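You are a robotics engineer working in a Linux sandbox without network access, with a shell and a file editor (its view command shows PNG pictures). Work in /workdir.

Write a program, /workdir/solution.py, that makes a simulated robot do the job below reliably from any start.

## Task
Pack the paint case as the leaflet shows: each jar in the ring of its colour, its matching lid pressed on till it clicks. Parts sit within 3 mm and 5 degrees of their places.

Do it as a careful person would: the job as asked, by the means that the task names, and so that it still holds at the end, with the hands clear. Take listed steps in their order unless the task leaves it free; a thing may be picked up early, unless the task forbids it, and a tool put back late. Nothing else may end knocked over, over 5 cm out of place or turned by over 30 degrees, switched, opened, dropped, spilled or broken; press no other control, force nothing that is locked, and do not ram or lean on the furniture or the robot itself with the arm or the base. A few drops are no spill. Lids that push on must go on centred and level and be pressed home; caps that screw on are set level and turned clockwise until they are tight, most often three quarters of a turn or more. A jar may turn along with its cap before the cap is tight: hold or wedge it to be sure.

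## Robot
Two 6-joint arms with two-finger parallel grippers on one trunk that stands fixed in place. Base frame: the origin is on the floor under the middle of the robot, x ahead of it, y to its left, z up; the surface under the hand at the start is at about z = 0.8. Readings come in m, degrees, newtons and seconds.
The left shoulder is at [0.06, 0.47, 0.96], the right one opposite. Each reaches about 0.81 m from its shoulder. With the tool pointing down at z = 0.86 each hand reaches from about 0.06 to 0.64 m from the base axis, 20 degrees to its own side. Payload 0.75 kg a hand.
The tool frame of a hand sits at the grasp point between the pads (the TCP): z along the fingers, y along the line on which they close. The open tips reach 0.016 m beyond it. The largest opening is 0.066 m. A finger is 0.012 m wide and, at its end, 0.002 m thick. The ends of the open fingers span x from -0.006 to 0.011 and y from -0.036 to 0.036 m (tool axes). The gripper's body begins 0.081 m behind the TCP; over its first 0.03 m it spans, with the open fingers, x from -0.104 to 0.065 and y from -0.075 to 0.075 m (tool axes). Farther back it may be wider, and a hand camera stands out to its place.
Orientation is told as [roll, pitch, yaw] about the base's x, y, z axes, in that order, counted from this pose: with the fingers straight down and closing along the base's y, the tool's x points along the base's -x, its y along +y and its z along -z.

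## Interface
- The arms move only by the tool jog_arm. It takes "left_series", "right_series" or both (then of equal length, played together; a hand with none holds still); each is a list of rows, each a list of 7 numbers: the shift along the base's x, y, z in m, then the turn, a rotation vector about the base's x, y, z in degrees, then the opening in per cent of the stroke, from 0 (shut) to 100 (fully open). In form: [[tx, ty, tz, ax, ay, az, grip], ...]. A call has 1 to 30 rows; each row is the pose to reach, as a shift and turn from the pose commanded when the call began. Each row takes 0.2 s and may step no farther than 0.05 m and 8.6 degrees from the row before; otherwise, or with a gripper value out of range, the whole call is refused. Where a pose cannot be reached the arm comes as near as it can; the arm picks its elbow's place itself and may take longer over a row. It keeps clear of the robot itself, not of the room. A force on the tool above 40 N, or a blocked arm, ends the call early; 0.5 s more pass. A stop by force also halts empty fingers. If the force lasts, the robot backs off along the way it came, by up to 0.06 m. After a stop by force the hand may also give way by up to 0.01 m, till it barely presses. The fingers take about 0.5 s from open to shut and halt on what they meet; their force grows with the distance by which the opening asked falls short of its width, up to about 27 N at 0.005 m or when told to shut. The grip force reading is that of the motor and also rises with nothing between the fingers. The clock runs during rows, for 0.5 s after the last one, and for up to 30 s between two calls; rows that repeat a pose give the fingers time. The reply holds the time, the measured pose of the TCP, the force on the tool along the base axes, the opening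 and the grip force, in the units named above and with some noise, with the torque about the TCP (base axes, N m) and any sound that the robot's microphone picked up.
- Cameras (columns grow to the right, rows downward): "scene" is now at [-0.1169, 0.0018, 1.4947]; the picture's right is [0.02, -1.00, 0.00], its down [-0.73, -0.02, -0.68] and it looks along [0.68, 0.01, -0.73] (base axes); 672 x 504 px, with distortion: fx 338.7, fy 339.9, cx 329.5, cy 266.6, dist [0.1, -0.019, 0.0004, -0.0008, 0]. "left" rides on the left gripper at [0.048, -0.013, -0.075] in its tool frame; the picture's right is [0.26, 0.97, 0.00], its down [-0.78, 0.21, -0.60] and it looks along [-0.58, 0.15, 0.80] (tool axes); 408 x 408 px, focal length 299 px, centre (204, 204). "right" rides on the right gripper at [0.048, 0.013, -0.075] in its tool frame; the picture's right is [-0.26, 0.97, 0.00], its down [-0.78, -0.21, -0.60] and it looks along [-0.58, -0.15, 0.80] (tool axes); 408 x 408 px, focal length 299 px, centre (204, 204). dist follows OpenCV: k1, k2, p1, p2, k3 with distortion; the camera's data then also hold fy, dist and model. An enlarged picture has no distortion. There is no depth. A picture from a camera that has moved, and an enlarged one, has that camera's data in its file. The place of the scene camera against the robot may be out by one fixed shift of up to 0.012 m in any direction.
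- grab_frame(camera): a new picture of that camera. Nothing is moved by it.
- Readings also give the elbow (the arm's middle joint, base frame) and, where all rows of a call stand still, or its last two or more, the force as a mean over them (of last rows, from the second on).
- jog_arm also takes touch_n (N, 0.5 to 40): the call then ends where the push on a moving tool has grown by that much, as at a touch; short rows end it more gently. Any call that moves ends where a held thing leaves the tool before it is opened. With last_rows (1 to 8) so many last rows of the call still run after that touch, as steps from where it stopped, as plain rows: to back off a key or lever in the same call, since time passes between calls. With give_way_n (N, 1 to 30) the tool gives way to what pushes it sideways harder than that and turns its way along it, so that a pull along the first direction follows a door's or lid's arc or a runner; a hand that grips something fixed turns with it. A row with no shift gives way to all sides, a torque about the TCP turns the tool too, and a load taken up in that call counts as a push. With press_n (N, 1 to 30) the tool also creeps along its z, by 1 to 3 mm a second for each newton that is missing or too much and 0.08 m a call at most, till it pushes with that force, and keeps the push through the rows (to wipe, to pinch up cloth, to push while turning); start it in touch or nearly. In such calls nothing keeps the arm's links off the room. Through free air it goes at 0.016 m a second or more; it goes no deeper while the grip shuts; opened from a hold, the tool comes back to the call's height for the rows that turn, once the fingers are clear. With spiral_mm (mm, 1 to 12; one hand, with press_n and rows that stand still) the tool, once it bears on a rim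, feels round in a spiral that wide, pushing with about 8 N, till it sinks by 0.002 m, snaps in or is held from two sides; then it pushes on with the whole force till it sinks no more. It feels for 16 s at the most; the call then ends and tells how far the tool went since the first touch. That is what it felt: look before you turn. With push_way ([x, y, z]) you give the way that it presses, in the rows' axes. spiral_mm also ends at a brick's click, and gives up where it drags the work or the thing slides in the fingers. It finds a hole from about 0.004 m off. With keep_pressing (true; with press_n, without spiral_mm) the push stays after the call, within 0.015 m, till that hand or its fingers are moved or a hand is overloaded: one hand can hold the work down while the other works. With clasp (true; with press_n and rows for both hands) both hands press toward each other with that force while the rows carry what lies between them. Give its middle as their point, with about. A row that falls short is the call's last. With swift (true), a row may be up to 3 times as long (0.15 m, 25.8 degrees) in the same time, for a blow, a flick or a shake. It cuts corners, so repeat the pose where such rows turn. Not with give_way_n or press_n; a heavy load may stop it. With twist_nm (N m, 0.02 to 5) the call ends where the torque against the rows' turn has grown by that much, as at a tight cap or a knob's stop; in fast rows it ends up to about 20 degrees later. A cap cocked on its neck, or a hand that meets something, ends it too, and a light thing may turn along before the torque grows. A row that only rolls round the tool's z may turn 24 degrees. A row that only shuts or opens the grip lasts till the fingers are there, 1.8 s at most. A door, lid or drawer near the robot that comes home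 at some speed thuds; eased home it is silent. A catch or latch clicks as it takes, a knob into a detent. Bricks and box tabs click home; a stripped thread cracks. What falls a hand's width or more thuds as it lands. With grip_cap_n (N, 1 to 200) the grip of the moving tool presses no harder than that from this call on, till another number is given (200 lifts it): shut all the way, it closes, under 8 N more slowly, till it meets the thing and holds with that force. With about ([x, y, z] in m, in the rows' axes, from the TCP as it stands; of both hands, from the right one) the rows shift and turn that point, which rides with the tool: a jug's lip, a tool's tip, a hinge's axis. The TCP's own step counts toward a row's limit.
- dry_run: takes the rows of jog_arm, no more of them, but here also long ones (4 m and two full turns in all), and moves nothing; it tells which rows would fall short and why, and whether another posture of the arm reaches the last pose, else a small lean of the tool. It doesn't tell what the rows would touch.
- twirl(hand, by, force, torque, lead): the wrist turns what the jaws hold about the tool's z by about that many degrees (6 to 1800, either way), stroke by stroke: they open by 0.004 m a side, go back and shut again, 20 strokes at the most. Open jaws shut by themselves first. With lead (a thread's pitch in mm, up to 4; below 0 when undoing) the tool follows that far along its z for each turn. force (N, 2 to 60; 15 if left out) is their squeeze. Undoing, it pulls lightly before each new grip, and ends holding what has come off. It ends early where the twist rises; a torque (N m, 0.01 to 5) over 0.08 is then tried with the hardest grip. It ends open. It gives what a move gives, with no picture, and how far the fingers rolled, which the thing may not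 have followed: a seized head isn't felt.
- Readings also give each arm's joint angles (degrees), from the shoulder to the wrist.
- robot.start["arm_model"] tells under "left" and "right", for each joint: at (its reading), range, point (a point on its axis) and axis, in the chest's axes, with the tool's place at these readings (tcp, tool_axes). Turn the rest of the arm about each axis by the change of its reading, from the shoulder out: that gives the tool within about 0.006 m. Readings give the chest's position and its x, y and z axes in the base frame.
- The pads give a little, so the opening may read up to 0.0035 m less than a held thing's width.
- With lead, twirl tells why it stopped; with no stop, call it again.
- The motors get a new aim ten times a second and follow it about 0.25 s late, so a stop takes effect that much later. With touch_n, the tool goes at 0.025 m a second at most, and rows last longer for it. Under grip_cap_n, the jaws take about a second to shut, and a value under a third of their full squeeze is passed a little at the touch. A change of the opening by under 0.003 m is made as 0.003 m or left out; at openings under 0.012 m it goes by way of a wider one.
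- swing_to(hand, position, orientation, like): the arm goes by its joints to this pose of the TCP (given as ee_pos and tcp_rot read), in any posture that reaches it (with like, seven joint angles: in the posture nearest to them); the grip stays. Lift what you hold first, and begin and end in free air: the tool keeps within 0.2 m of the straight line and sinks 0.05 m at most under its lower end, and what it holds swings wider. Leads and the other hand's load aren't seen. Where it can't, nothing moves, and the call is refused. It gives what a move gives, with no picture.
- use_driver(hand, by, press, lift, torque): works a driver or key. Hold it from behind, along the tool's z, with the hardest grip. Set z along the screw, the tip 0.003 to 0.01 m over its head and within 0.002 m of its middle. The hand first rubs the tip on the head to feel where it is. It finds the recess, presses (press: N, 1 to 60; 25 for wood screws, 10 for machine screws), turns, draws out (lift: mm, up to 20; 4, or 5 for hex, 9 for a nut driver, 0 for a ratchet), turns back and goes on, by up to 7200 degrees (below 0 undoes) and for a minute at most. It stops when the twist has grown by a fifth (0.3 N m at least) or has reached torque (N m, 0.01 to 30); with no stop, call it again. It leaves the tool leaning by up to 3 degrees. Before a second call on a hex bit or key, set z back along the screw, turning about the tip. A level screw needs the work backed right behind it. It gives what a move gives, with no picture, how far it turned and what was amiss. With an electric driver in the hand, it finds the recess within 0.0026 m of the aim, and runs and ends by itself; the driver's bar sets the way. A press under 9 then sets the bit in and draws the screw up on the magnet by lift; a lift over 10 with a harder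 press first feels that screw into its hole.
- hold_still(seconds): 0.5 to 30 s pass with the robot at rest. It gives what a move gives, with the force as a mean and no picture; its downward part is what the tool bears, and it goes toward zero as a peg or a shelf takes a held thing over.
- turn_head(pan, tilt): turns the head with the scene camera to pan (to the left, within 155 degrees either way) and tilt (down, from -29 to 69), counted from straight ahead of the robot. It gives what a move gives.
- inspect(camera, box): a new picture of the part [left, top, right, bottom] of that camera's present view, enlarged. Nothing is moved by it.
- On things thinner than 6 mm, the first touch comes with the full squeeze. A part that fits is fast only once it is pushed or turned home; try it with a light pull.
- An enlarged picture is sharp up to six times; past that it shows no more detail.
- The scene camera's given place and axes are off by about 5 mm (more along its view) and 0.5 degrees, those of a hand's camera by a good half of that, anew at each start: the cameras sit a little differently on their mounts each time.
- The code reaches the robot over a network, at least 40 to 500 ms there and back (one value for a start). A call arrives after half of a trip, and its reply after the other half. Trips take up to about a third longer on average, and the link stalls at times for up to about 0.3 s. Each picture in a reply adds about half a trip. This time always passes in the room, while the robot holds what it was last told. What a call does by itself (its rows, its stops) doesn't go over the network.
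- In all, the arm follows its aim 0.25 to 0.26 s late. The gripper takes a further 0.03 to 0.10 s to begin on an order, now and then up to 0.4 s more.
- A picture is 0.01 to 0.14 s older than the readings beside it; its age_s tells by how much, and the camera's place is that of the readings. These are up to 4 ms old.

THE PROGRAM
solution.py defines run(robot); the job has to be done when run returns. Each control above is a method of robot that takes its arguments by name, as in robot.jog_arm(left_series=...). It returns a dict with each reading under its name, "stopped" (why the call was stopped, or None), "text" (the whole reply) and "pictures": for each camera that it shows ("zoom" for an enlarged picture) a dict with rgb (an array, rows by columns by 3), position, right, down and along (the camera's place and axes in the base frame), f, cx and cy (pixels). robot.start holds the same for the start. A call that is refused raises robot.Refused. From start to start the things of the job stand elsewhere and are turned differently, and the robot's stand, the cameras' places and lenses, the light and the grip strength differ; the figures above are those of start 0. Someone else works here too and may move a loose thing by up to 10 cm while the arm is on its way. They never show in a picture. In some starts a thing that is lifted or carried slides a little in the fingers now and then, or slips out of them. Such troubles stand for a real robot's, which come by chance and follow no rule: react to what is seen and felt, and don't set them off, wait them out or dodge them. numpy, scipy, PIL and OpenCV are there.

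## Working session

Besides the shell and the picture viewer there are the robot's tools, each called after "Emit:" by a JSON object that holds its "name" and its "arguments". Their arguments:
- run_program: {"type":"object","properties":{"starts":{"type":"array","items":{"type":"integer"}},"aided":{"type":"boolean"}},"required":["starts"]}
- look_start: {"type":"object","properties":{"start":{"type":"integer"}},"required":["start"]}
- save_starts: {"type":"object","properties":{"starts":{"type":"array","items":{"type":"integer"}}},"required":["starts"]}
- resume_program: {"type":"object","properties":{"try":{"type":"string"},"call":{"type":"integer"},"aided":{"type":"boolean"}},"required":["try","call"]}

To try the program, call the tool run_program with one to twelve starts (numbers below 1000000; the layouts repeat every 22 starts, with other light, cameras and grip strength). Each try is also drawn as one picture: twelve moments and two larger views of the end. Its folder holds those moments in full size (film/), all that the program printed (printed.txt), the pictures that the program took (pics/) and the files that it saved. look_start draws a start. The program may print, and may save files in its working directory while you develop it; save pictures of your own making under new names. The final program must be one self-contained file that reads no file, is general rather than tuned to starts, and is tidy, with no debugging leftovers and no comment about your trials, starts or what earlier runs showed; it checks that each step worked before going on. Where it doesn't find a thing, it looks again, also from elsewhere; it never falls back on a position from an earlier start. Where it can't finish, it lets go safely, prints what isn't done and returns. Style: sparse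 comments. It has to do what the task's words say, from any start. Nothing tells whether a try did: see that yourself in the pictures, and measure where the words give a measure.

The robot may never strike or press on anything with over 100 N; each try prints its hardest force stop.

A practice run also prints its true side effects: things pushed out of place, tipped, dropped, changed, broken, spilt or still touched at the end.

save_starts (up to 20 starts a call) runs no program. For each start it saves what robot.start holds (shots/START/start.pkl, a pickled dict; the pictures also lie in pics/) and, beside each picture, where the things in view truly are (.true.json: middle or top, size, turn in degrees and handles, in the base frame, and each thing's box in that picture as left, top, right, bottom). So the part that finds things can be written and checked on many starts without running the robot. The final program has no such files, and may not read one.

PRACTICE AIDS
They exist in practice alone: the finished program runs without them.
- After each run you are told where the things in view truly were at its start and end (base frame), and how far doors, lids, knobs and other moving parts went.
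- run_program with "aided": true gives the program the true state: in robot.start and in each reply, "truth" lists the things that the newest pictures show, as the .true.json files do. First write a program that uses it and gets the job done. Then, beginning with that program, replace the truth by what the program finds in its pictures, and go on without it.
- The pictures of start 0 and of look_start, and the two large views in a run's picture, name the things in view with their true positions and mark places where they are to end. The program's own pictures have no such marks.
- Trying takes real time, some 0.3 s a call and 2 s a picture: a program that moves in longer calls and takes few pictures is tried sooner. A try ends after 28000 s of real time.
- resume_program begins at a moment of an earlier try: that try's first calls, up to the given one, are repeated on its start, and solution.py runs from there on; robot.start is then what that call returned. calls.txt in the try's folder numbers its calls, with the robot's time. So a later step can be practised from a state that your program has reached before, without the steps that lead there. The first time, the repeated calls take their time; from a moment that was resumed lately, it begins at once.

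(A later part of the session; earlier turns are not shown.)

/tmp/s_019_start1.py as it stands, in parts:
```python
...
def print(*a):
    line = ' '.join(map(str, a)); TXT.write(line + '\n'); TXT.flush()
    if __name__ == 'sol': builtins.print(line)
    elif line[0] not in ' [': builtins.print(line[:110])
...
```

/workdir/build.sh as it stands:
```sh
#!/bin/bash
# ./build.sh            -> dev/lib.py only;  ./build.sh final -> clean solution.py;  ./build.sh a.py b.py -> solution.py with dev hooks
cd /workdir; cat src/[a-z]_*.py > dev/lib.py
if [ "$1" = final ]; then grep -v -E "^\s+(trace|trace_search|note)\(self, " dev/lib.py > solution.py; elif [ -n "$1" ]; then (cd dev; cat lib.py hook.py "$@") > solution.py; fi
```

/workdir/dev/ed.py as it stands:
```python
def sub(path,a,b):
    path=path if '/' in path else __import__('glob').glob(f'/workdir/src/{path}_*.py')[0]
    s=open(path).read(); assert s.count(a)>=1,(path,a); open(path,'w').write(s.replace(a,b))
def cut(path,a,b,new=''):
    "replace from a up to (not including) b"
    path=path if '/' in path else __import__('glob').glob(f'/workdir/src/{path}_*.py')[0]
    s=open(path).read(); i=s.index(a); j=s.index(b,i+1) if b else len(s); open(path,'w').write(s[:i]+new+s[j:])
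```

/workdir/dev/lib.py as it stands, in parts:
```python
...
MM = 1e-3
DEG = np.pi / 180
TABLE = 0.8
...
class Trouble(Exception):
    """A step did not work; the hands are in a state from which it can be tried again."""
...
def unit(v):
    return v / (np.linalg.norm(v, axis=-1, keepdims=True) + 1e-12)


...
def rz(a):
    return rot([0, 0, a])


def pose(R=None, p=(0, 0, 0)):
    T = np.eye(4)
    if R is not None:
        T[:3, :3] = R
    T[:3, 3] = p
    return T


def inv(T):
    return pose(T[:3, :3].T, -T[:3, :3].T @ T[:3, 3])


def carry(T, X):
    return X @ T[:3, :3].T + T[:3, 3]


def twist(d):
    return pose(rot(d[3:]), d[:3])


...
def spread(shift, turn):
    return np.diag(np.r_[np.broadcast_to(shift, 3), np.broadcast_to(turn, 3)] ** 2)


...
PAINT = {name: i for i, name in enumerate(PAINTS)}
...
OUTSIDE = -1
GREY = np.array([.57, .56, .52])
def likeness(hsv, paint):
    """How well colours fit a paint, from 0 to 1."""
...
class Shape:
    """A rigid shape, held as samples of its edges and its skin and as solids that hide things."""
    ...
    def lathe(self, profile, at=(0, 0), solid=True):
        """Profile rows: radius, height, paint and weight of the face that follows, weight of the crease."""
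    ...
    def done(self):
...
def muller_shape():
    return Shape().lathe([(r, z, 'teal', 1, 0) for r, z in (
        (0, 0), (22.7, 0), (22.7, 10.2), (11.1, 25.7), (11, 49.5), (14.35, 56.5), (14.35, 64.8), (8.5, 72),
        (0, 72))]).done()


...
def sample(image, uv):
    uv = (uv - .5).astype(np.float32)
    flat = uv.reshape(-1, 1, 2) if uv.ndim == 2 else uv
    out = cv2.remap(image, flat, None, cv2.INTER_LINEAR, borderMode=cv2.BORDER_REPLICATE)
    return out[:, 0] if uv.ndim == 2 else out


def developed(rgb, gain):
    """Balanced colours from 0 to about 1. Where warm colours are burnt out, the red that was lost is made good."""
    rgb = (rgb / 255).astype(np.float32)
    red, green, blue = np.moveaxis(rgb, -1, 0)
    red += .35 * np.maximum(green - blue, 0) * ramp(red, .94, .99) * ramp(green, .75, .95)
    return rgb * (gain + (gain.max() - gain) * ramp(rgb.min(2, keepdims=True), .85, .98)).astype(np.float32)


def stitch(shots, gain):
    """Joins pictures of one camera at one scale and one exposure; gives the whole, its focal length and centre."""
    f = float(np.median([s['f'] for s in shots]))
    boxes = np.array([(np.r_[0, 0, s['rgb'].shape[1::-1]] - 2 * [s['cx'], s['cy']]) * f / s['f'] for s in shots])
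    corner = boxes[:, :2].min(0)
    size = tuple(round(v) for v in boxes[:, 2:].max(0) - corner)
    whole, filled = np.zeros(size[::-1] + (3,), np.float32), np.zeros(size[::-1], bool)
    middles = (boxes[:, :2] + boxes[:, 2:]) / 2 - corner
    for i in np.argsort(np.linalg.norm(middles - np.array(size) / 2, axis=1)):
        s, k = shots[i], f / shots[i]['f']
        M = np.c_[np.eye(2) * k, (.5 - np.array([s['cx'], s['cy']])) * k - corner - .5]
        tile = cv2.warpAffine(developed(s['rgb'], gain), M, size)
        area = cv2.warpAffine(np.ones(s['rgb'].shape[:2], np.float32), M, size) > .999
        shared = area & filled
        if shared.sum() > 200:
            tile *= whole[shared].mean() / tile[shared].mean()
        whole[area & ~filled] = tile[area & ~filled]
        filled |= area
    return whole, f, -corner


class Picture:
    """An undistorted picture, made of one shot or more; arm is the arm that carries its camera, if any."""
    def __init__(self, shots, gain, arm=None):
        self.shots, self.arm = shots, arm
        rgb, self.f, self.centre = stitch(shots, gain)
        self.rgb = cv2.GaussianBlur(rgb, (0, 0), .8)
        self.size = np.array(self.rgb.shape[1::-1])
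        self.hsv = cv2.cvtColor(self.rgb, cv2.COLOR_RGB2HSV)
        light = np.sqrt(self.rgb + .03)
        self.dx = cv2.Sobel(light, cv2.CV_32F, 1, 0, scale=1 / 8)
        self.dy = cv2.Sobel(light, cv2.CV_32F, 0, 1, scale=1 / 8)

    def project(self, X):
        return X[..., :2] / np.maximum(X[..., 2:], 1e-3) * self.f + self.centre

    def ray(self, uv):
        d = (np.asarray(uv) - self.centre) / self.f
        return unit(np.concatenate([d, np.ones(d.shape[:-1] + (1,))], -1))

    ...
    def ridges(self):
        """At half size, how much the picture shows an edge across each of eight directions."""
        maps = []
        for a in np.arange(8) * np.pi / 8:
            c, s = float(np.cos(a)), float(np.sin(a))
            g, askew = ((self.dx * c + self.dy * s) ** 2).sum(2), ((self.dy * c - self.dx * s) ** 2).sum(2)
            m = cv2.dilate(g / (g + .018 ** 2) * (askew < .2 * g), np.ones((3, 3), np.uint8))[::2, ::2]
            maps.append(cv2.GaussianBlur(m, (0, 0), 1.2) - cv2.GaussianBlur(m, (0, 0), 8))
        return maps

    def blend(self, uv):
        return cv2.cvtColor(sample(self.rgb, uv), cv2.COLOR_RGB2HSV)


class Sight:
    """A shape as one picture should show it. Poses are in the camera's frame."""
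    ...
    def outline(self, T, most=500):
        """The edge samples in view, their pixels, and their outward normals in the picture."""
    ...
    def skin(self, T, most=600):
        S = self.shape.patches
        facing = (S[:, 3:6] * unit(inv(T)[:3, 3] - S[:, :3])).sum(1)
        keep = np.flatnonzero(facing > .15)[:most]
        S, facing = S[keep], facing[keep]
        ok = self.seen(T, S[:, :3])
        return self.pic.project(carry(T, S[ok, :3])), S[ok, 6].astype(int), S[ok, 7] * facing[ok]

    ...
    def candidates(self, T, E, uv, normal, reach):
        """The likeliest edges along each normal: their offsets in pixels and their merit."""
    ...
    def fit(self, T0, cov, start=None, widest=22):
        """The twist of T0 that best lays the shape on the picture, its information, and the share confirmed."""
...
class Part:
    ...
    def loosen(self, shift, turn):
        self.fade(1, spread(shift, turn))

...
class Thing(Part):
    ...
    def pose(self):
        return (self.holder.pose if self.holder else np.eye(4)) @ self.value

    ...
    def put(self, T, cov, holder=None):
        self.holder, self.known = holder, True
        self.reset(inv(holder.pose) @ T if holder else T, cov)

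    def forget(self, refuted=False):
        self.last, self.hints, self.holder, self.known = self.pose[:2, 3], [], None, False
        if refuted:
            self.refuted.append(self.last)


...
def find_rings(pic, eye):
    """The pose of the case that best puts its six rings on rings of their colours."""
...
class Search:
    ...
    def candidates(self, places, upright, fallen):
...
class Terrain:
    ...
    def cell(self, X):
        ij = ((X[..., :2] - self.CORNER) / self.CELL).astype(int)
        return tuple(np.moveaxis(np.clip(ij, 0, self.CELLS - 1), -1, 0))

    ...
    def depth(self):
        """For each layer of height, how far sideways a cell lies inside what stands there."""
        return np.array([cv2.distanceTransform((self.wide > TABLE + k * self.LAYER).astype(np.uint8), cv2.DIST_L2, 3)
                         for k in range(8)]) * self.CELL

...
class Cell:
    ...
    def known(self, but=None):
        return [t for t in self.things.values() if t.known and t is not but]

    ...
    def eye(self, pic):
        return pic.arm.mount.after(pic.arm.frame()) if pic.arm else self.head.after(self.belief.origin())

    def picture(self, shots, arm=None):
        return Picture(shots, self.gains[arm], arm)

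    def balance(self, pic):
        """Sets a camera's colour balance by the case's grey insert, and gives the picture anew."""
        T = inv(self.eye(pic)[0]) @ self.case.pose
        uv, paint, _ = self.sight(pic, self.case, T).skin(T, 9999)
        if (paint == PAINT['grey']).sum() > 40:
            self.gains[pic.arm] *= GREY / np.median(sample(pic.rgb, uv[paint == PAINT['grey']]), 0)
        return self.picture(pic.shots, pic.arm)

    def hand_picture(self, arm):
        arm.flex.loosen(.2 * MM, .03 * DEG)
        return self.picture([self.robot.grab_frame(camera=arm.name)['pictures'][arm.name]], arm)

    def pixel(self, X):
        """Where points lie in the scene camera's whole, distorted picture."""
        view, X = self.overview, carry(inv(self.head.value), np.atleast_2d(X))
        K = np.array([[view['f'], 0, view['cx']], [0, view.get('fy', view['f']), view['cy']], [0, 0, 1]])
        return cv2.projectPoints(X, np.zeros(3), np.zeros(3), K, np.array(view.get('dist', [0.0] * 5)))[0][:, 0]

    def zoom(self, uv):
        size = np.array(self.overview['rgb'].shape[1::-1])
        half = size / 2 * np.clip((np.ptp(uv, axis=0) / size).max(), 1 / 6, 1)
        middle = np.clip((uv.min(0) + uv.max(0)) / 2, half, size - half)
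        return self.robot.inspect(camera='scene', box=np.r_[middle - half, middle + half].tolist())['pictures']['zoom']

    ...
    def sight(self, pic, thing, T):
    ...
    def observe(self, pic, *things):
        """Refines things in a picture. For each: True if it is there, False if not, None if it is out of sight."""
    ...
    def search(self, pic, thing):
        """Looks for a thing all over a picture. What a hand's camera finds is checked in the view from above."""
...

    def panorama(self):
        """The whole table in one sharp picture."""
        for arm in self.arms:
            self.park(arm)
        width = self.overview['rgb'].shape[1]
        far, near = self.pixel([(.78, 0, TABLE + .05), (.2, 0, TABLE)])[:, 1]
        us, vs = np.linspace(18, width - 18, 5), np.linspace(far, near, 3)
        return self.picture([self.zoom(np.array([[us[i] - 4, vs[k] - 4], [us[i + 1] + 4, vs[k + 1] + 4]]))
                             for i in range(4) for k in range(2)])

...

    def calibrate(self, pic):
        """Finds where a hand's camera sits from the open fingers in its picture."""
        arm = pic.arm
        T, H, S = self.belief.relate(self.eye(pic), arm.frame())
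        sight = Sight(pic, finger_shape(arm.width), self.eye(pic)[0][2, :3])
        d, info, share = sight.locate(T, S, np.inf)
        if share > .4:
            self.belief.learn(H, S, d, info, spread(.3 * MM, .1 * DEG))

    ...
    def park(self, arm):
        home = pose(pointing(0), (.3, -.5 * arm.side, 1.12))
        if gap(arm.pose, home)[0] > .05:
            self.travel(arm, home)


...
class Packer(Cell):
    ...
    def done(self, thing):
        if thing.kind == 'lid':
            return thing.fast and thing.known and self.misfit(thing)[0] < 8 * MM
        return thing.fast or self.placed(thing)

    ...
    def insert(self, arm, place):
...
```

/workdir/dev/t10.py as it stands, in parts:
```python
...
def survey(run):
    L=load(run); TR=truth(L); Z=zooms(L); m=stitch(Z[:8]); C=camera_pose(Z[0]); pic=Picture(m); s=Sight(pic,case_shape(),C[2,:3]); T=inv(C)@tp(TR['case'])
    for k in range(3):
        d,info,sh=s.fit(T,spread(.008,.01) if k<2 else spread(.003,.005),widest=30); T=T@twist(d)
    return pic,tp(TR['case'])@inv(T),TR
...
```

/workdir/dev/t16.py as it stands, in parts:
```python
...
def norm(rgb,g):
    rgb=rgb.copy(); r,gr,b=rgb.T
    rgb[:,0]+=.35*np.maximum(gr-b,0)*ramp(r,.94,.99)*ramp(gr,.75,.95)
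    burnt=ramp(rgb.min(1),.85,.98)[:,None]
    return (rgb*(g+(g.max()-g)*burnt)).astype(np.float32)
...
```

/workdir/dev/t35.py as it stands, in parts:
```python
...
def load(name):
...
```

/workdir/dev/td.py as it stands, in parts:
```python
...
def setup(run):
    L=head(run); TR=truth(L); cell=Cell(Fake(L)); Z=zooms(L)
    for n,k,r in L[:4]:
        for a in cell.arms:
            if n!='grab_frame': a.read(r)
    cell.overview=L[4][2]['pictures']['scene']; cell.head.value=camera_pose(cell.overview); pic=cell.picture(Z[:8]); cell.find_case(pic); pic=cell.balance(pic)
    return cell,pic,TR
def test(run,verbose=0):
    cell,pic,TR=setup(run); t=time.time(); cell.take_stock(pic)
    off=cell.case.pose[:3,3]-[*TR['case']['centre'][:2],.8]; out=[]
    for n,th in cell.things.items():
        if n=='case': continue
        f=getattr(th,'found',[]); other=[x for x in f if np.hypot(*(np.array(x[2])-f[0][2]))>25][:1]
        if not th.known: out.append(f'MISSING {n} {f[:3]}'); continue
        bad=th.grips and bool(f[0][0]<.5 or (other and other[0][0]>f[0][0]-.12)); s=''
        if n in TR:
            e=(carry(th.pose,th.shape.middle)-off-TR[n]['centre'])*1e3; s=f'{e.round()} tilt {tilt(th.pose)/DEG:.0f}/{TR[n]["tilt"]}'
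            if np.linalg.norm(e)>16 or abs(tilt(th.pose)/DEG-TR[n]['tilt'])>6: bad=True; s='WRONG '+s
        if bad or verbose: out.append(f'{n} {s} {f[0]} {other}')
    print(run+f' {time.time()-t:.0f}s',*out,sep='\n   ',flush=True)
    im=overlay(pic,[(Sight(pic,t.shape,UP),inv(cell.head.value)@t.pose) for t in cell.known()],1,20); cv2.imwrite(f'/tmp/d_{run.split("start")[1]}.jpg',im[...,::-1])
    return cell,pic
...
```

View /tmp/m.jpg

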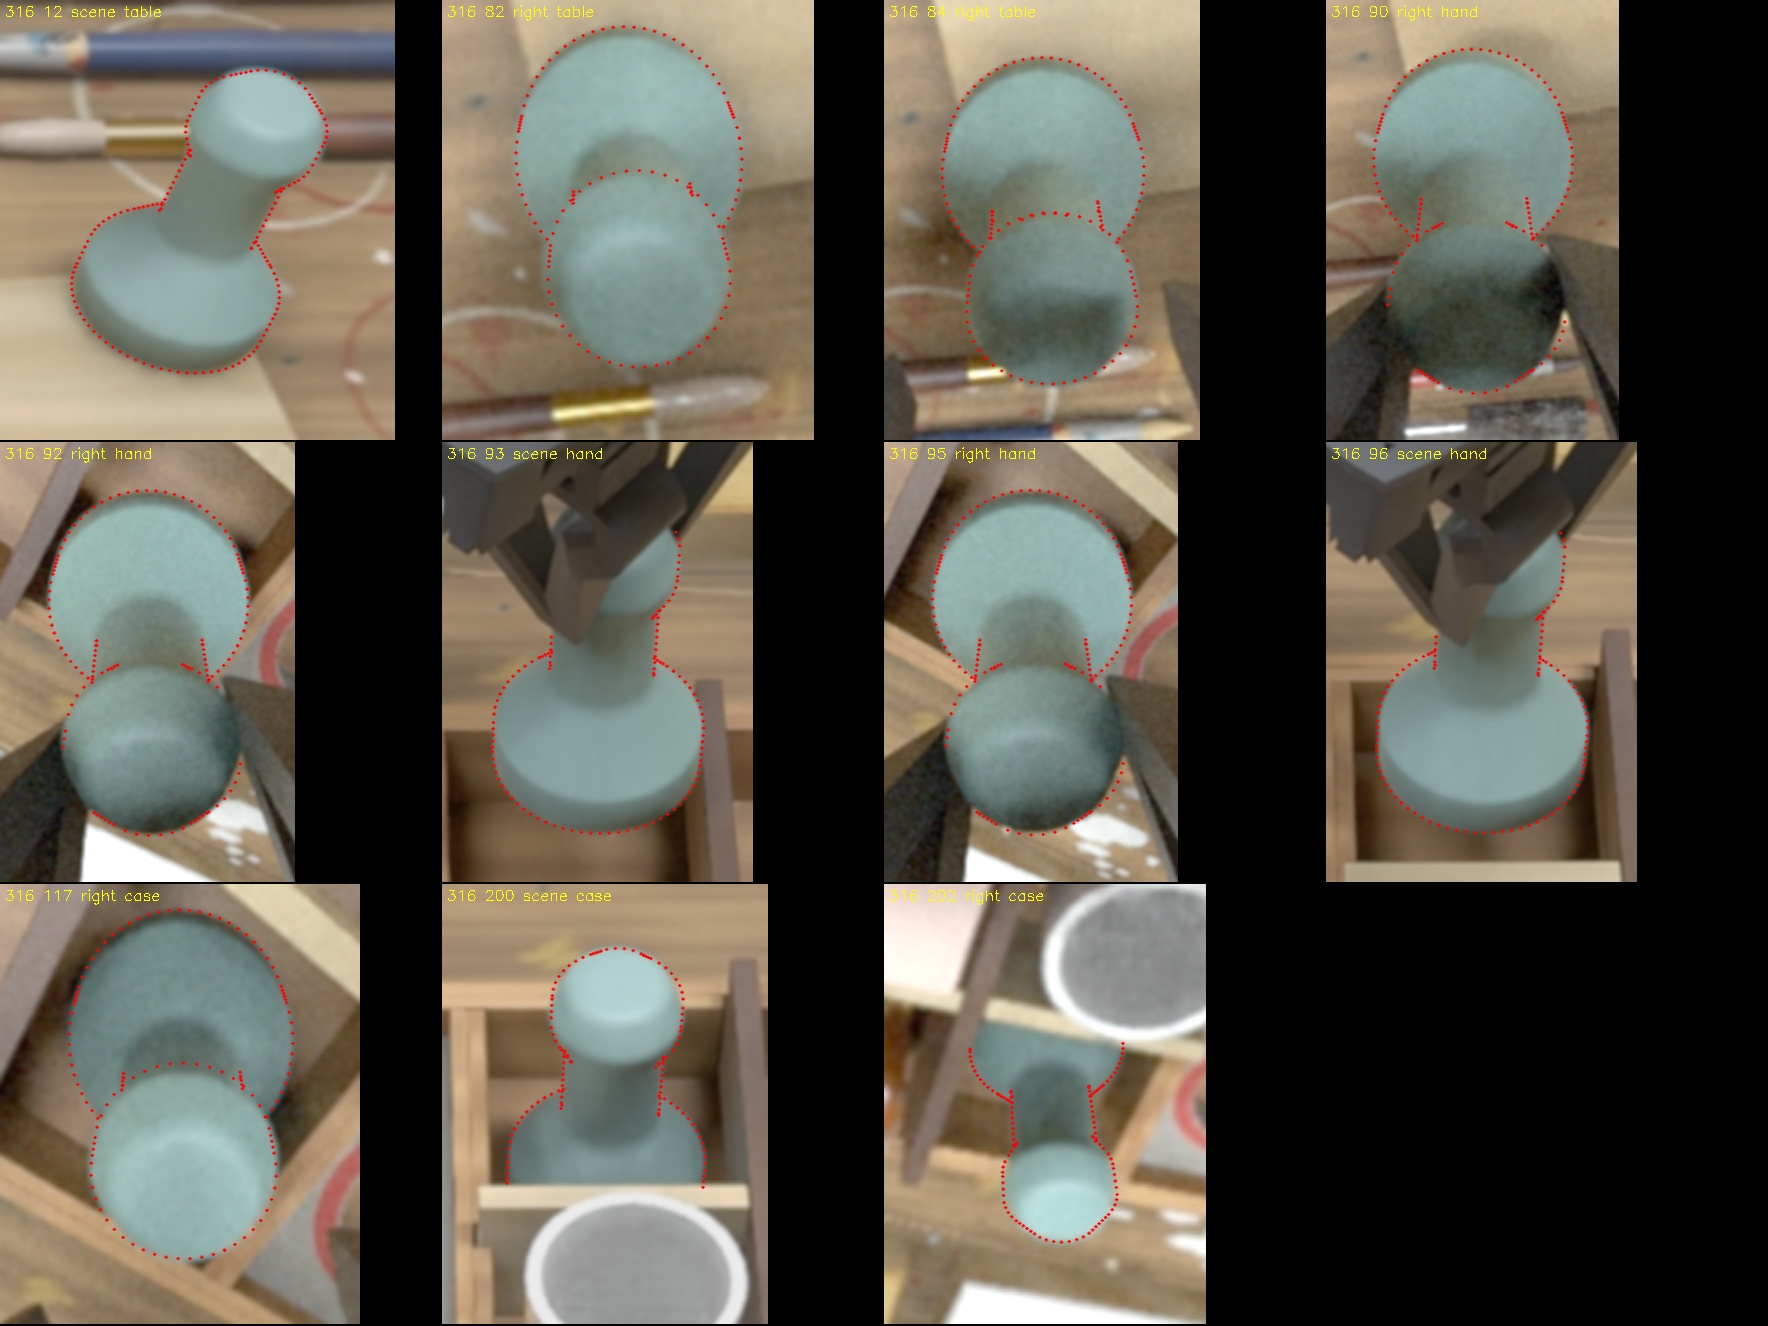

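```bash
cd /workdir/dev && cat > t36.py <<'E'
import sys; from t35 import *
from scipy.optimize import least_squares
from scipy.sparse import lil_matrix
np.set_printoptions(precision=2,suppress=True,linewidth=170)
def sd(P,prof):
    a,b=prof[:-1],prof[1:]; ab=b-a; t=np.clip(((P[...,None,:]-a)*ab).sum(-1)/(ab**2).sum(-1),0,1)
    D=P[...,None,:]-a-t[...,None]*ab; d=np.hypot(D[...,0],D[...,1]); k=d.argmin(-1)[...,None]
    s=np.take_along_axis(D[...,0]*ab[:,1]-D[...,1]*ab[:,0],k,-1)[...,0]
    return np.take_along_axis(d,k,-1)[...,0]*np.sign(s)
def points(o,shape):
    S=Sight(o['pic'],shape,o['eye'][2,:3],o['screens']); T=o['T']; d=S.fit(T,spread(.5*MM,.5*DEG))[0]; T=T@twist(d)
    E,uv,n=S.outline(T,140); w,m=S.candidates(T,E,uv,n,2.5); ok=(m[:,0]>.35)&(E[:,10]==OUTSIDE)
    rays=o['pic'].ray((uv+n*w[:,:1])[ok]); depth=np.linalg.norm(carry(T,E[ok,:3]),axis=1)
    o['X']=rays[:,None]*(depth[:,None]+np.linspace(-.004,.004,9))[...,None]; o['px']=o['pic'].f/depth*MM; o['T1']=T; o['z']=E[ok,2]
def run(O,prof0,build,prior):
    n=len(prof0)
    def res(x,split=False):
        prof=build(x[:n]); out=[]
        for i,o in enumerate(O):
            d=x[n+6*i:n+6*i+6]*np.r_[MM,MM,MM,DEG,DEG,DEG]; T=o['T1']@twist(d)
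            Y=carry(inv(T),o['X'])/MM; r=sd(np.stack([np.hypot(Y[...,0],Y[...,1]),Y[...,2]],-1),prof).min(1)
            out.append(r/np.hypot(.3/o['px'],.1)*.4)
            ref=o['true'] if o['true'] is not None else o['T']; E=inv(ref)@T
            s=np.r_[.55,.55,.15,.3,.3] if o['true'] is not None else np.r_[3,3,3,1.5,1.5]
            out.append(np.r_[np.r_[E[:3,3]/MM,E[:2,2]/DEG]/s,d[5]*100])
        out.append((x[:n]-prof0)/prior)
        return out if split else np.concatenate(out)
    x0=np.r_[prof0,np.zeros(6*len(O))]; parts=res(x0,True); J=lil_matrix((sum(map(len,parts)),len(x0)),dtype=int); k=0
    for j,p in enumerate(parts):
        J[k:k+len(p),:n]=1
        if j<2*len(O): J[k:k+len(p),n+6*(j//2):n+6*(j//2)+6]=1
        k+=len(p)
    r=least_squares(res,x0,jac_sparsity=J,loss='soft_l1',f_scale=1.,diff_step=None,max_nfev=25,x_scale=1.)
    parts=res(r.x,True); print('cost',r.cost,'rms',np.concatenate(parts[:-1:2]).std()/.4)
    for cam in('scene','right'):
        a=np.array([parts[2*i+1][:5]*np.r_[.55,.55,.15,.3,.3] for i,o in enumerate(O) if o['true'] is not None and o['cam']==cam]); print(cam,len(a),a.mean(0),a.std(0))
    return r.x[:n]
if __name__=='__main__':
    O=load('muller'); sh=muller_shape()
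    for o in O: points(o,sh)
    O=[o for o in O if len(o['X'])>25]; print(len(O))
    p0=np.array([21.5,22.7,1.5,22.7,10.2,11.1,25.7,11,49.5,14.35,56.5,14.35,64.8,8.5,72,0.])
    build=lambda p:np.array([(0,p[15]),(p[0],p[15]),p[1:3],p[3:5],p[5:7],p[7:9],p[9:11],p[11:13],p[13:15],(0,p[14])])
    print(build(run(O,p0,build,np.r_[np.full(15,2.),.3])).tolist())
E
time python3 t36.py; python3 - <<'E'
import json,glob
for t in json.load(open(glob.glob('/workdir/shots/0/pics/*scene*.true.json')[0])):
    print({k:v for k,v in t.items() if k in('name','size','foot_top_z')}) if isinstance(t,dict) and any(w in t['name'] for w in('mull','bottle','cup')) else 0
E
```

```text
105
cost 2115.9684386574445 rms 2.0174647292569516
scene 7 [ 0.24  0.78  0.02 -0.21  0.09] [0.66 0.5  0.04 0.09 0.13]
right 23 [-0.28  1.13 -0.05 -0.03 -0.24] [0.56 0.65 0.29 0.13 0.23]
[[0.0, 0.9818375940125488], [22.972405271602863, 0.9818375940125488], [22.026752921109168, 2.5857572993254903], [22.75070453304178, 10.696662206983738], [10.994327623546722, 23.981677821122723], [10.9086873023769, 51.71345111483714], [14.633682805603272, 59.26952751180742], [14.147047565575418, 64.7928067626009], [10.212090739442441, 71.31246290661831], [0.0, 71.31246290661831]]
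real	0m20.230s
user	0m22.250s
sys	0m0.180s
```

```bash
cd /workdir/dev && python3 - <<'E'
import json,glob
f=sorted(glob.glob('/workdir/shots/0/**/*.true.json',recursive=True)); print(f[:3]); d=json.load(open([x for x in f if 'scene' in x][0]))
d=d if isinstance(d,list) else d.get('things',d)
for t in d:
    if any(w in str(t) for w in('mull','bottle','cup')): print(t)
E
sed -i 's/np.linspace(-.004,.004,9)/np.linspace(-.003,.003,25)/' t36.py
cat > t37.py <<'E'
from t36 import *
O=load('muller'); sh=muller_shape()
for o in O: points(o,sh)
O=[o for o in O if len(o['X'])>25]
prof=np.array([(0, 0), (22.7, 0), (22.7, 10.2), (11.1, 25.7), (11, 49.5), (14.35, 56.5), (14.35, 64.8), (8.5, 72),(0, 72)],float)
# residuals (mm, + = real edge outside the model) by model height and by side (near/far/left/right), at the TRUE pose and at the own fit
for key in('true','T1'):
  for cam in('scene','right'):
    R=[]
    for o in O:
        if o[key] is None or o['cam']!=cam: continue
        Y=carry(inv(o[key]),o['X'])/MM; s=sd(np.stack([np.hypot(Y[...,0],Y[...,1]),Y[...,2]],-1),prof); k=s.argmin(1); P=Y[np.arange(len(k)),k]
        e=inv(o[key])[:3,3]; c=unit(P[:,:2])@unit(e[:2]); R.append(np.c_[o['z']/MM,c,s.min(1)])
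    R=np.vstack(R); print(key,cam)
    for lo,hi in((-1,1),(1,9),(9,12),(26,49),(49,55),(55,58),(58,64),(64,66),(66,71),(71,73)):
        m=(R[:,0]>=lo)&(R[:,0]<hi); print('  z',lo,hi,' | '.join(f'{nm} {np.median(R[m&q,2]):5.2f} ({(m&q).sum():4d})' if (m&q).sum()>8 else f'{nm}  --         ' for nm,q in(('near',R[:,1]>.5),('side',abs(R[:,1])<=.5),('far',R[:,1]<-.5))))
E
python3 t37.py
```

```text
['/workdir/shots/0/pics/000_left.true.json', '/workdir/shots/0/pics/000_right.true.json', '/workdir/shots/0/pics/000_scene.true.json']
{'name': 'teal stone muller', 'centre': [0.522, -0.451, 0.841], 'size': [0.045, 0.045, 0.072], 'yaw': 79.0, 'tilt': 18, 'foot_top_z': [0.798, 0.883], 'box': [499, 251, 531, 277]}
{'name': 'brown binder bottle', 'centre': [0.37, -0.243, 0.851], 'size': [0.043, 0.043, 0.086], 'yaw': -89.0, 'tilt': 0, 'foot_top_z': [0.808, 0.894], 'box': [432, 293, 457, 327]}
{'name': 'white mixing cup', 'centre': [0.454, -0.394, 0.836], 'size': [0.046, 0.045, 0.056], 'yaw': 92.0, 'tilt': 0, 'foot_top_z': [0.808, 0.864], 'box': [488, 271, 516, 299]}
true scene
  z -1 1 near  --          | side  --          | far  --         
  z 1 9 near  --          | side -0.36 (  19) | far  --         
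  z 9 12 near  --          | side  0.14 (  92) | far  0.79 (  81)
  z 26 49 near  --          | side -0.06 ( 129) | far  --         
  z 49 55 near -1.97 (  15) | side -0.56 (  12) | far  --         
  z 55 58 near  --          | side -0.72 (  72) | far  --         
  z 58 64 near  --          | side  0.07 (  36) | far  --         
  z 64 66 near  --          | side -0.46 (  45) | far  0.64 (  70)
  z 66 71 near  --          | side  --          | far  1.44 (  42)
  z 71 73 near  --          | side  --          | far  1.18 (  47)
true right
  z -1 1 near -0.85 ( 147) | side -0.78 (  19) | far  --         
  z 1 9 near -0.35 (  11) | side -0.27 (  67) | far  --         
  z 9 12 near  0.21 (  25) | side  0.13 ( 354) | far  0.83 ( 132)
  z 26 49 near  --          | side -0.15 ( 257) | far  --         
  z 49 55 near -2.07 (  47) | side -0.89 (  40) | far  --         
  z 55 58 near -1.07 ( 111) | side -0.50 ( 152) | far  --         
  z 58 64 near  --          | side  0.16 ( 117) | far  --         
  z 64 66 near  0.27 (  14) | side -0.06 ( 206) | far  0.24 ( 209)
  z 66 71 near  --          | side  --          | far  1.42 (  76)
  z 71 73 near  --          | side  --          | far  1.12 ( 129)
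T1 scene
  z -1 1 near -0.04 ( 437) | side -0.06 ( 225) | far  --         
  z 1 9 near  --          | side -0.06 ( 230) | far  --         
  z 9 12 near  --          | side -0.21 ( 478) | far -0.06 ( 256)
  z 26 49 near  --          | side -0.09 ( 461) | far  --         
  z 49 55 near  0.14 (  29) | side -0.05 (  66) | far  --         
  z 55 58 near -0.09 (  23) | side -0.25 ( 198) | far  --         
  z 58 64 near  --          | side  0.11 ( 123) | far  --         
  z 64 66 near  --          | side -0.75 ( 156) | far -0.08 (  82)
  z 66 71 near  --          | side  0.31 (  25) | far  0.32 (  67)
  z 71 73 near  --          | side  0.07 (  16) | far -0.05 ( 128)
T1 right
  z -1 1 near -0.04 ( 725) | side  0.02 ( 141) | far  --         
  z 1 9 near  0.03 (  83) | side  0.12 ( 317) | far  --         
  z 9 12 near  0.01 ( 137) | side  0.02 (1237) | far  0.04 ( 279)
  z 26 49 near  --          | side -0.00 ( 610) | far  --         
  z 49 55 near -0.73 (  85) | side  0.04 (  51) | far  --         
  z 55 58 near -0.28 ( 406) | side -0.08 ( 257) | far  --         
  z 58 64 near  --          | side  0.20 ( 242) | far  --         
  z 64 66 near  0.03 (  50) | side -0.23 ( 518) | far -0.03 ( 479)
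  z 66 71 near  --          | side  0.79 (  55) | far  0.25 ( 193)
  z 71 73 near  --          | side  0.42 (  38) | far -0.10 ( 378)
```

```bash
cd /workdir/dev && cat > t38.py <<'E'
from t36 import *
O=load('muller')
def ev(prof,table=False):
    sh=Shape().lathe([(r,z,'teal',1,0) for r,z in prof]).done(); prof=np.array(prof,float); print(prof.tolist())
    for cam in('scene','right'):
        D=[];F=[]
        for o in O:
            if o['cam']!=cam: continue
            S=Sight(o['pic'],sh,o['eye'][2,:3],o['screens'])
            if o['true'] is not None:
                d,_,s=S.fit(o['true'],spread([1.3*MM,1.3*MM,.1*MM],.2*DEG)); D.append(np.r_[d[:3]/MM,s])
                if cam=='right':
                    d,_,s=S.fit(o['true'],spread(2*MM,1.5*DEG)); F.append(np.r_[d[:3]/MM,d[3:5]/DEG,s])
        print('  ',cam,len(D),np.mean(D,0),np.std(D,0)[:2],'free',np.mean(F,0) if F else '')
    if table:
        R=[]
        for o in O:
            points(o,sh)
            if len(o['X'])<25: continue
            Y=carry(inv(o['T1']),o['X'])/MM; s=sd(np.stack([np.hypot(Y[...,0],Y[...,1]),Y[...,2]],-1),prof); k=s.argmin(1); P=Y[np.arange(len(k)),k]
            e=inv(o['T1'])[:3,3]; R.append(np.c_[o['z']/MM,unit(P[:,:2])@unit(e[:2]),s.min(1)])
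        R=np.vstack(R)
        for lo,hi in((-1,2),(2,10),(10,13),(26,50),(50,56),(56,59),(59,64),(64,68),(68,72),(72,75)):
            m=(R[:,0]>=lo)&(R[:,0]<hi); print('  z',lo,hi,' | '.join(f'{nm} {np.median(R[m&q,2]):5.2f} ({(m&q).sum():4d})' if (m&q).sum()>8 else f'{nm}  --         ' for nm,q in(('near',R[:,1]>.5),('side',abs(R[:,1])<=.5),('far',R[:,1]<-.5))))
if __name__=='__main__':
    ev([(0, 0), (22.7, 0), (22.7, 10.2), (11.1, 25.7), (11, 49.5), (14.35, 56.5), (14.35, 64.8), (8.5, 72),(0, 72)])
    P=[(0,0),(21.3,0),(22.6,1.5),(22.6,11.4),(11,26.9),(11,51.5),(13.9,57.7),(14.5,62),(13.8,66.5),(11.5,70.8),(8,73.2),(0,73.2)]
    for o in O: o['T']=o['T']@pose(None,(0,0,-1.2*MM))
    ev(P,True)
E
python3 t38.py
```

```text
[[0.0, 0.0], [22.7, 0.0], [22.7, 10.2], [11.1, 25.7], [11.0, 49.5], [14.35, 56.5], [14.35, 64.8], [8.5, 72.0], [0.0, 72.0]]
   scene 7 [0.27 1.33 0.01 0.79] [0.73 0.53] free 
   right 23 [-0.37  1.18  0.01  0.76] [0.6  0.75] free [-0.18  0.93  0.44  0.13 -0.1   0.77]
[[0.0, 0.0], [21.3, 0.0], [22.6, 1.5], [22.6, 11.4], [11.0, 26.9], [11.0, 51.5], [13.9, 57.7], [14.5, 62.0], [13.8, 66.5], [11.5, 70.8], [8.0, 73.2], [0.0, 73.2]]
   scene 7 [ 0.16 -0.09 -0.    0.85] [0.61 0.48] free 
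   right 23 [ 0.14  0.26 -0.02  0.81] [0.53 0.43] free [-0.08  0.74 -0.24  0.55  0.23  0.81]
  z -1 2 near -0.04 (1196) | side  0.01 ( 366) | far  --         
  z 2 10 near  0.11 (  70) | side  0.09 ( 566) | far  --         
  z 10 13 near  0.04 ( 128) | side  0.05 (1744) | far  0.11 ( 559)
  z 26 50 near  --          | side -0.07 (1277) | far  --         
  z 50 56 near -0.81 (  69) | side  0.14 ( 100) | far  --         
  z 56 59 near -0.25 ( 398) | side -0.12 ( 309) | far  --         
  z 59 64 near  0.07 ( 143) | side  0.18 ( 579) | far  --         
  z 64 68 near  --          | side -0.15 ( 561) | far -0.08 ( 285)
  z 68 72 near  --          | side -0.04 ( 178) | far -0.02 ( 742)
  z 72 75 near  --          | side  --          | far -0.10 ( 129)
```

```bash
cd /workdir && grep -n "\.hsv\|\.rgb\|\.dx\|\.dy\|panorama()\|self\.map\|\.shots\|\.ridges\|self.balance\|take_stock\|find_case" src/*.py | cut -c1-175; cd dev; python3 - <<'E'
import pickle,lib,numpy as np
f=open('/tmp/stream_026_start308.pkl','rb'); L=[pickle.load(f) for _ in range(14)]
Z=[r['pictures']['zoom'] for n,k,r in L if n=='inspect']; p=lib.Picture(Z,np.ones(3)); print(p.rgb.shape,p.rgb.nbytes/1e6,p.hsv.dtype,p.dx.dtype,p.ridges[0].dtype,Z[0]['rgb'].shape, lib.likeness(p.hsv[::2,::2],3).dtype)
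E
```

```text
src/d_vision.py:50:        self.shots, self.arm = shots, arm
src/d_vision.py:52:        self.rgb = cv2.GaussianBlur(rgb, (0, 0), .8)
src/d_vision.py:53:        self.size = np.array(self.rgb.shape[1::-1])
src/d_vision.py:54:        self.hsv = cv2.cvtColor(self.rgb, cv2.COLOR_RGB2HSV)
src/d_vision.py:55:        light = np.sqrt(self.rgb + .03)
src/d_vision.py:56:        self.dx = cv2.Sobel(light, cv2.CV_32F, 1, 0, scale=1 / 8)
src/d_vision.py:57:        self.dy = cv2.Sobel(light, cv2.CV_32F, 0, 1, scale=1 / 8)
src/d_vision.py:71:        return self.hsv[ij[..., 1], ij[..., 0]]
src/d_vision.py:79:            g, askew = ((self.dx * c + self.dy * s) ** 2).sum(2), ((self.dy * c - self.dx * s) ** 2).sum(2)
src/d_vision.py:85:        return cv2.cvtColor(sample(self.rgb, uv), cv2.COLOR_RGB2HSV)
src/d_vision.py:135:        dx, dy = (sum(sample(g, pts + along * k) for k in (-1.2, 0, 1.2)) / 3 for g in (pic.dx, pic.dy))
src/d_vision.py:167:        maps = [likeness(pic.hsv[::2, ::2], paint) for paint in paints]
src/g_find.py:43:        paints = [cv2.GaussianBlur(likeness(pic.hsv[::2, ::2], p), (0, 0), 1) for p in shape.paints]
src/g_find.py:44:        self.maps = np.array([np.where(taken, .28, m) for m in paints] + [np.where(taken, .15, m) for m in pic.ridges])
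src/g_find.py:50:        paint = self.maps[np.bincount(np.searchsorted(self.shape.paints, skin[:, 6]), skin[:, 7]).argmax()]
src/g_find.py:72:                for v, size in zip(np.r_[skin, edge + normal * 6, edge].T, self.maps.shape[:0:-1]))
src/g_find.py:73:        score = np.tensordot(weight, self.maps[layer[:, None, None], i[:, :, None], j[:, None]], 1)
src/i_cell.py:24:        self.overview, self.map, self.things = None, None, {}
src/i_cell.py:66:            self.gains[pic.arm] *= GREY / np.median(sample(pic.rgb, uv[paint == PAINT['grey']]), 0)
src/i_cell.py:67:        return self.picture(pic.shots, pic.arm)
src/i_cell.py:144:        mask, back = np.zeros(pic.hsv[::2, ::2].shape[:2], np.float32), inv(self.eye(pic)[0])
src/i_cell.py:163:                second, weight, _ = self.judge(self.map, thing, B)
src/i_cell.py:176:                    self.observe(self.map, thing)
src/i_cell.py:233:    def find_case(self, pic):
src/i_cell.py:240:    def take_stock(self, pic):
src/i_cell.py:242:        self.map = pic
src/i_cell.py:243:        if not self.find_case(pic):
src/i_cell.py:299:        uv = self.map.project(carry(inv(self.head.value), np.c_[P, np.full(len(P), TABLE + BOARD / 2)]))
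src/i_cell.py:300:        hsv = self.map.colour(uv)
src/j_job.py:93:            if self.find_case(pic := self.panorama()):
src/j_job.py:97:        self.take_stock(self.balance(pic))
src/j_job.py:117:                self.balance(pic)
src/j_job.py:174:                self.map = self.panorama()
src/j_job.py:466:                self.take_stock(self.panorama())
src/j_job.py:473:            self.take_stock(self.panorama())
(893, 2535, 3) 27.16506 float32 float32 float32 (506, 672, 3) float32
```

```bash
cd /workdir && python3 - <<'E'
import sys; sys.path.insert(0,'/workdir/dev')
from ed import *
sub('d',"def developed(rgb, gain):","""def slopes(image):
    \"\"\"How the light changes to the right and downward.\"\"\"
    light = np.sqrt(image + .03)
    return [cv2.Sobel(light, cv2.CV_32F, *way, scale=1 / 8) for way in ((1, 0), (0, 1))]


def developed(rgb, gain):""")
cut('d',"        tile = cv2.warpAffine(developed","    return whole, f","""        tile = cv2.warpAffine(developed(s['rgb'], gain), M, size, dst=tile)
        area = cv2.warpAffine(np.ones(s['rgb'].shape[:2], np.float32), M, size) > .999
        shared = area & filled
        if shared.sum() > 200:
            tile *= whole[shared].mean() / tile[shared].mean()
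        np.copyto(whole, tile, where=(area & ~filled)[..., None])
        filled |= area
""")
sub('d',"    whole, filled = np.zeros(size[::-1] + (3,), np.float32), np.zeros(size[::-1], bool)","    whole, filled, tile = np.zeros(size[::-1] + (3,), np.float32), np.zeros(size[::-1], bool), None")
cut('d',"        self.hsv = cv2.cvtColor(self.rgb","    def project","""        self.coarse = cv2.cvtColor(self.rgb[::2, ::2].copy(), cv2.COLOR_RGB2HSV)

""")
sub('d',"        return self.hsv[ij[..., 1], ij[..., 0]]","""        rgb = self.rgb[ij[..., 1], ij[..., 0]]
        return cv2.cvtColor(rgb.reshape(1, -1, 3), cv2.COLOR_RGB2HSV).reshape(rgb.shape) if rgb.size else rgb

    def gradient(self, uv):
        \"\"\"The slopes of the light at these pixels, as a mean over their first axis.\"\"\"
        left, top = corner = np.clip(uv.min((0, 1, 2)).astype(int) - 3, 0, self.size - 3)
        right, bottom = np.maximum(uv.max((0, 1, 2)).astype(int) + 4, corner + 3)
        return [sum(sample(g, at - corner) for at in uv) / len(uv) for g in slopes(self.rgb[top:bottom, left:right])]""")
cut('d',"        maps = []\n        for a in np.arange(8)","            maps.append(cv2.Gauss","""        maps, (xx, xy, yy) = [], np.zeros((3, *self.rgb.shape[:2]), np.float32)
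        for dx, dy in map(slopes, np.moveaxis(self.rgb, -1, 0)):
            xx += dx * dx
            xy += dx * dy
            yy += dy * dy
        for a in np.arange(8) * np.pi / 8:
            c, s = float(np.cos(a)), float(np.sin(a))
            g = c * c * xx + 2 * c * s * xy + s * s * yy
            m = cv2.dilate(g / (g + .018 ** 2) * (xx + yy < 1.2 * g), np.ones((3, 3), np.uint8))[::2, ::2]
""")
sub('d',"        dx, dy = (sum(sample(g, pts + along * k) for k in (-1.2, 0, 1.2)) / 3 for g in (pic.dx, pic.dy))","        dx, dy = pic.gradient(np.array([pts + along * k for k in (-1.2, 0, 1.2)]))")
sub('d',"pic.hsv[::2, ::2]","pic.coarse")
sub('g',"pic.hsv[::2, ::2]","pic.coarse")
sub('i',"pic.hsv[::2, ::2]","pic.coarse")
sub('g',"        self.maps = np.array([np.where(taken, .28, m) for m in paints] + [np.where(taken, .15, m) for m in pic.ridges])",
"        self.maps = np.array(paints + pic.ridges)\n        self.maps[:len(paints), taken > 0], self.maps[len(paints):, taken > 0] = .28, .15")
E
./build.sh; cd dev; time python3 mem.py 026_start308 120 lib.py
```

```text
imported {'VmHWM': 87, 'VmRSS': 87}
1 jog_arm {'VmHWM': 102, 'VmRSS': 102}
13 jog_arm {'VmHWM': 308, 'VmRSS': 252}
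the pale divider is not where it was
end 46 inspect grab_frame {'VmHWM': 308, 'VmRSS': 288}
real	1m4.970s
user	1m23.081s
sys	0m0.461s
```

```bash
cd /workdir && python3 - <<'E'
import sys; sys.path.insert(0,'/workdir/dev')
from ed import *
sub('d',"def developed(rgb, gain):","""def edginess(rgb):
    \"\"\"At half size, how much an image shows an edge across each of eight directions.\"\"\"
    dx, dy = slopes(rgb)
    xx, xy, yy = ((a * b).sum(2) for a, b in ((dx, dx), (dx, dy), (dy, dy)))
    across = (c * c * xx + 2 * c * s * xy + s * s * yy for c, s, _ in (rz(k * np.pi / 8)[:, 0].tolist() for k in range(8)))
    return np.array([cv2.dilate(g / (g + .018 ** 2) * (xx + yy < 1.2 * g), None)[::2, ::2] for g in across])


def developed(rgb, gain):""")
sub('d',"    across = (c * c * xx + 2 * c * s * xy + s * s * yy for c, s, _ in (rz(k * np.pi / 8)[:, 0].tolist() for k in range(8)))",
"    angles = np.arange(8, dtype=np.float32) * np.pi / 8\n    across = (c * c * xx + 2 * c * s * xy + s * s * yy for c, s in zip(np.cos(angles), np.sin(angles)))")
cut('d','        """At half size, how much the picture shows an edge','    def blend',"""        \"\"\"Edginess against that of the surroundings. It is worked out in bands, to spare memory.\"\"\"
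        bands = [edginess(self.rgb[max(top - 2, 0):top + 66])[:, top > 0:][:, :32] for top in range(0, self.size[1], 64)]
        return [cv2.GaussianBlur(m, (0, 0), 1.2) - cv2.GaussianBlur(m, (0, 0), 8) for m in map(np.vstack, zip(*bands))]

""")
sub('d',"        bands = [edginess(self.rgb[max(top - 2, 0):top + 66])[:, top > 0:][:, :32] for top in range(0, self.size[1], 64)]",
"        bands = [edginess(self.rgb[max(top - 2, 0):top + 66])[:, int(top > 0):][:, :32]\n                 for top in range(0, self.size[1], 64)]")
sub('d',"        rgb, self.f, self.centre = stitch(shots, gain)\n        self.rgb = cv2.GaussianBlur(rgb, (0, 0), .8)","        rgb, self.f, self.centre = stitch(shots, gain)\n        self.rgb = cv2.GaussianBlur(rgb, (0, 0), .8, dst=rgb)")
# the map is replaced, never held twice
cut('i',"    def balance(self","    def hand_picture","""    def balance(self, pic):
        \"\"\"Sets a camera's colour balance by the case's grey insert.\"\"\"
        T = inv(self.eye(pic)[0]) @ self.case.pose
        uv, paint, _ = self.sight(pic, self.case, T).skin(T, 9999)
        if (paint == PAINT['grey']).sum() > 40:
            self.gains[pic.arm] *= GREY / np.median(sample(pic.rgb, uv[paint == PAINT['grey']]), 0)

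""")
cut('i',"    def panorama(self","    def calibrate","""    def survey(self):
        \"\"\"Takes the whole table in one sharp picture, the map.\"\"\"
        for arm in self.arms:
            self.park(arm)
        width = self.overview['rgb'].shape[1]
        far, near = self.pixel([(.78, 0, TABLE + .05), (.2, 0, TABLE)])[:, 1]
        us, vs = np.linspace(18, width - 18, 5), np.linspace(far, near, 3)
        self.draw_map([self.zoom(np.array([[us[i] - 4, vs[k] - 4], [us[i + 1] + 4, vs[k + 1] + 4]]))
                       for i in range(4) for k in range(2)])

    def draw_map(self, shots):
        self.map = None  # two maps at once would take too much memory
        self.map = self.picture(shots)

    def find_case(self):
        self.case.loosen([1 * MM, 1 * MM, 0], [0, 0, .3 * DEG])
        if not (self.case.known and self.observe(self.map, self.case)[0]):
            rough = find_rings(self.map, self.eye(self.map)[0])
            self.case.put(rough, spread([8 * MM, 8 * MM, .3 * MM], [.001, .001, .03]))
            self.case.known = bool(self.observe(self.map, self.case)[0])
        return self.case.known

    def take_stock(self, anew=True):
        \"\"\"Checks the known things in the map and looks for the others.\"\"\"
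        if anew:
            self.survey()
        if not self.find_case():
            raise Trouble('the case is not to be seen')
        for thing in self.known(self.case):
            if not thing.holder and self.observe(self.map, thing)[0] is False:
                thing.forget()
        for thing in 2 * list(self.things.values()):
            if not thing.known:
                self.search(self.map, thing)

""")
sub('j',"            if self.find_case(pic := self.panorama()):","            self.survey()\n            if self.find_case():")
sub('j',"        self.take_stock(self.balance(pic))","        self.balance(self.map)\n        self.draw_map(self.map.shots)\n        self.take_stock(anew=False)")
sub('j',"self.map = self.panorama()","self.survey()")
sub('j',"self.take_stock(self.panorama())","self.take_stock()")
sub('/workdir/dev/td.py',"pic=cell.picture(Z[:8]); cell.find_case(pic); pic=cell.balance(pic)","cell.draw_map(Z[:8]); cell.find_case(); cell.balance(cell.map); cell.draw_map(Z[:8]); pic=cell.map")
sub('/workdir/dev/td.py',"cell.take_stock(pic)","cell.take_stock(False)")
E
./build.sh; cd dev; time python3 mem.py 026_start308 120 lib.py; cat tall.sh; ls pan | wc -l
```

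```text
imported {'VmHWM': 87, 'VmRSS': 87}
1 jog_arm {'VmHWM': 100, 'VmRSS': 100}
13 jog_arm {'VmHWM': 268, 'VmRSS': 213}
the pale divider is not where it was
end 46 inspect grab_frame {'VmHWM': 268, 'VmRSS': 227}
#!/bin/bash
cd /workdir/dev; R=($(ls pan | sed s/.pkl//)); n=${#R[@]}; export OMP_NUM_THREADS=1
python3 td.py ${R[@]:0:$((n/2))} > /tmp/td_a.txt 2>&1 & python3 td.py ${R[@]:$((n/2))} > /tmp/td_b.txt 2>&1; wait
cat /tmp/td_a.txt /tmp/td_b.txt | cut -c1-150 | grep -B1 "^ " | grep -v "^--"
31
real	1m0.686s
user	1m19.762s
sys	0m0.389s
```

```bash
cd /workdir/dev && sed -i 's/class Fake: start=L\[0\]\[2\]/class Fake: start=L[0][2]; Refused=KeyError/; s/cell.find_case(p); st(.case.); p=cell.balance(p);/cell.map=p; del p; cell.find_case(); st("case"); cell.balance(cell.map); cell.draw_map(Z); p=cell.map;/' /tmp/q5.py && python3 /tmp/q5.py
```

```text
0 0 0 {'VmHWM': 90, 'VmRSS': 90} 0.5
pic 32 77 {'VmHWM': 175, 'VmRSS': 134} 1.2
ridges 49 72 {'VmHWM': 175, 'VmRSS': 169} 1.5
cell 53 53 {'VmHWM': 175, 'VmRSS': 171} 1.7
case 53 145 {'VmHWM': 264, 'VmRSS': 178} 3.9
balance 36 81 {'VmHWM': 264, 'VmRSS': 188} 4.6
search 53 126 {'VmHWM': 264, 'VmRSS': 182} 8.3
search 53 152 {'VmHWM': 267, 'VmRSS': 231} 9.7
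terrain 71 84 {'VmHWM': 267, 'VmRSS': 231} 9.7
plan 71 122 {'VmHWM': 267, 'VmRSS': 183} 9.8
```

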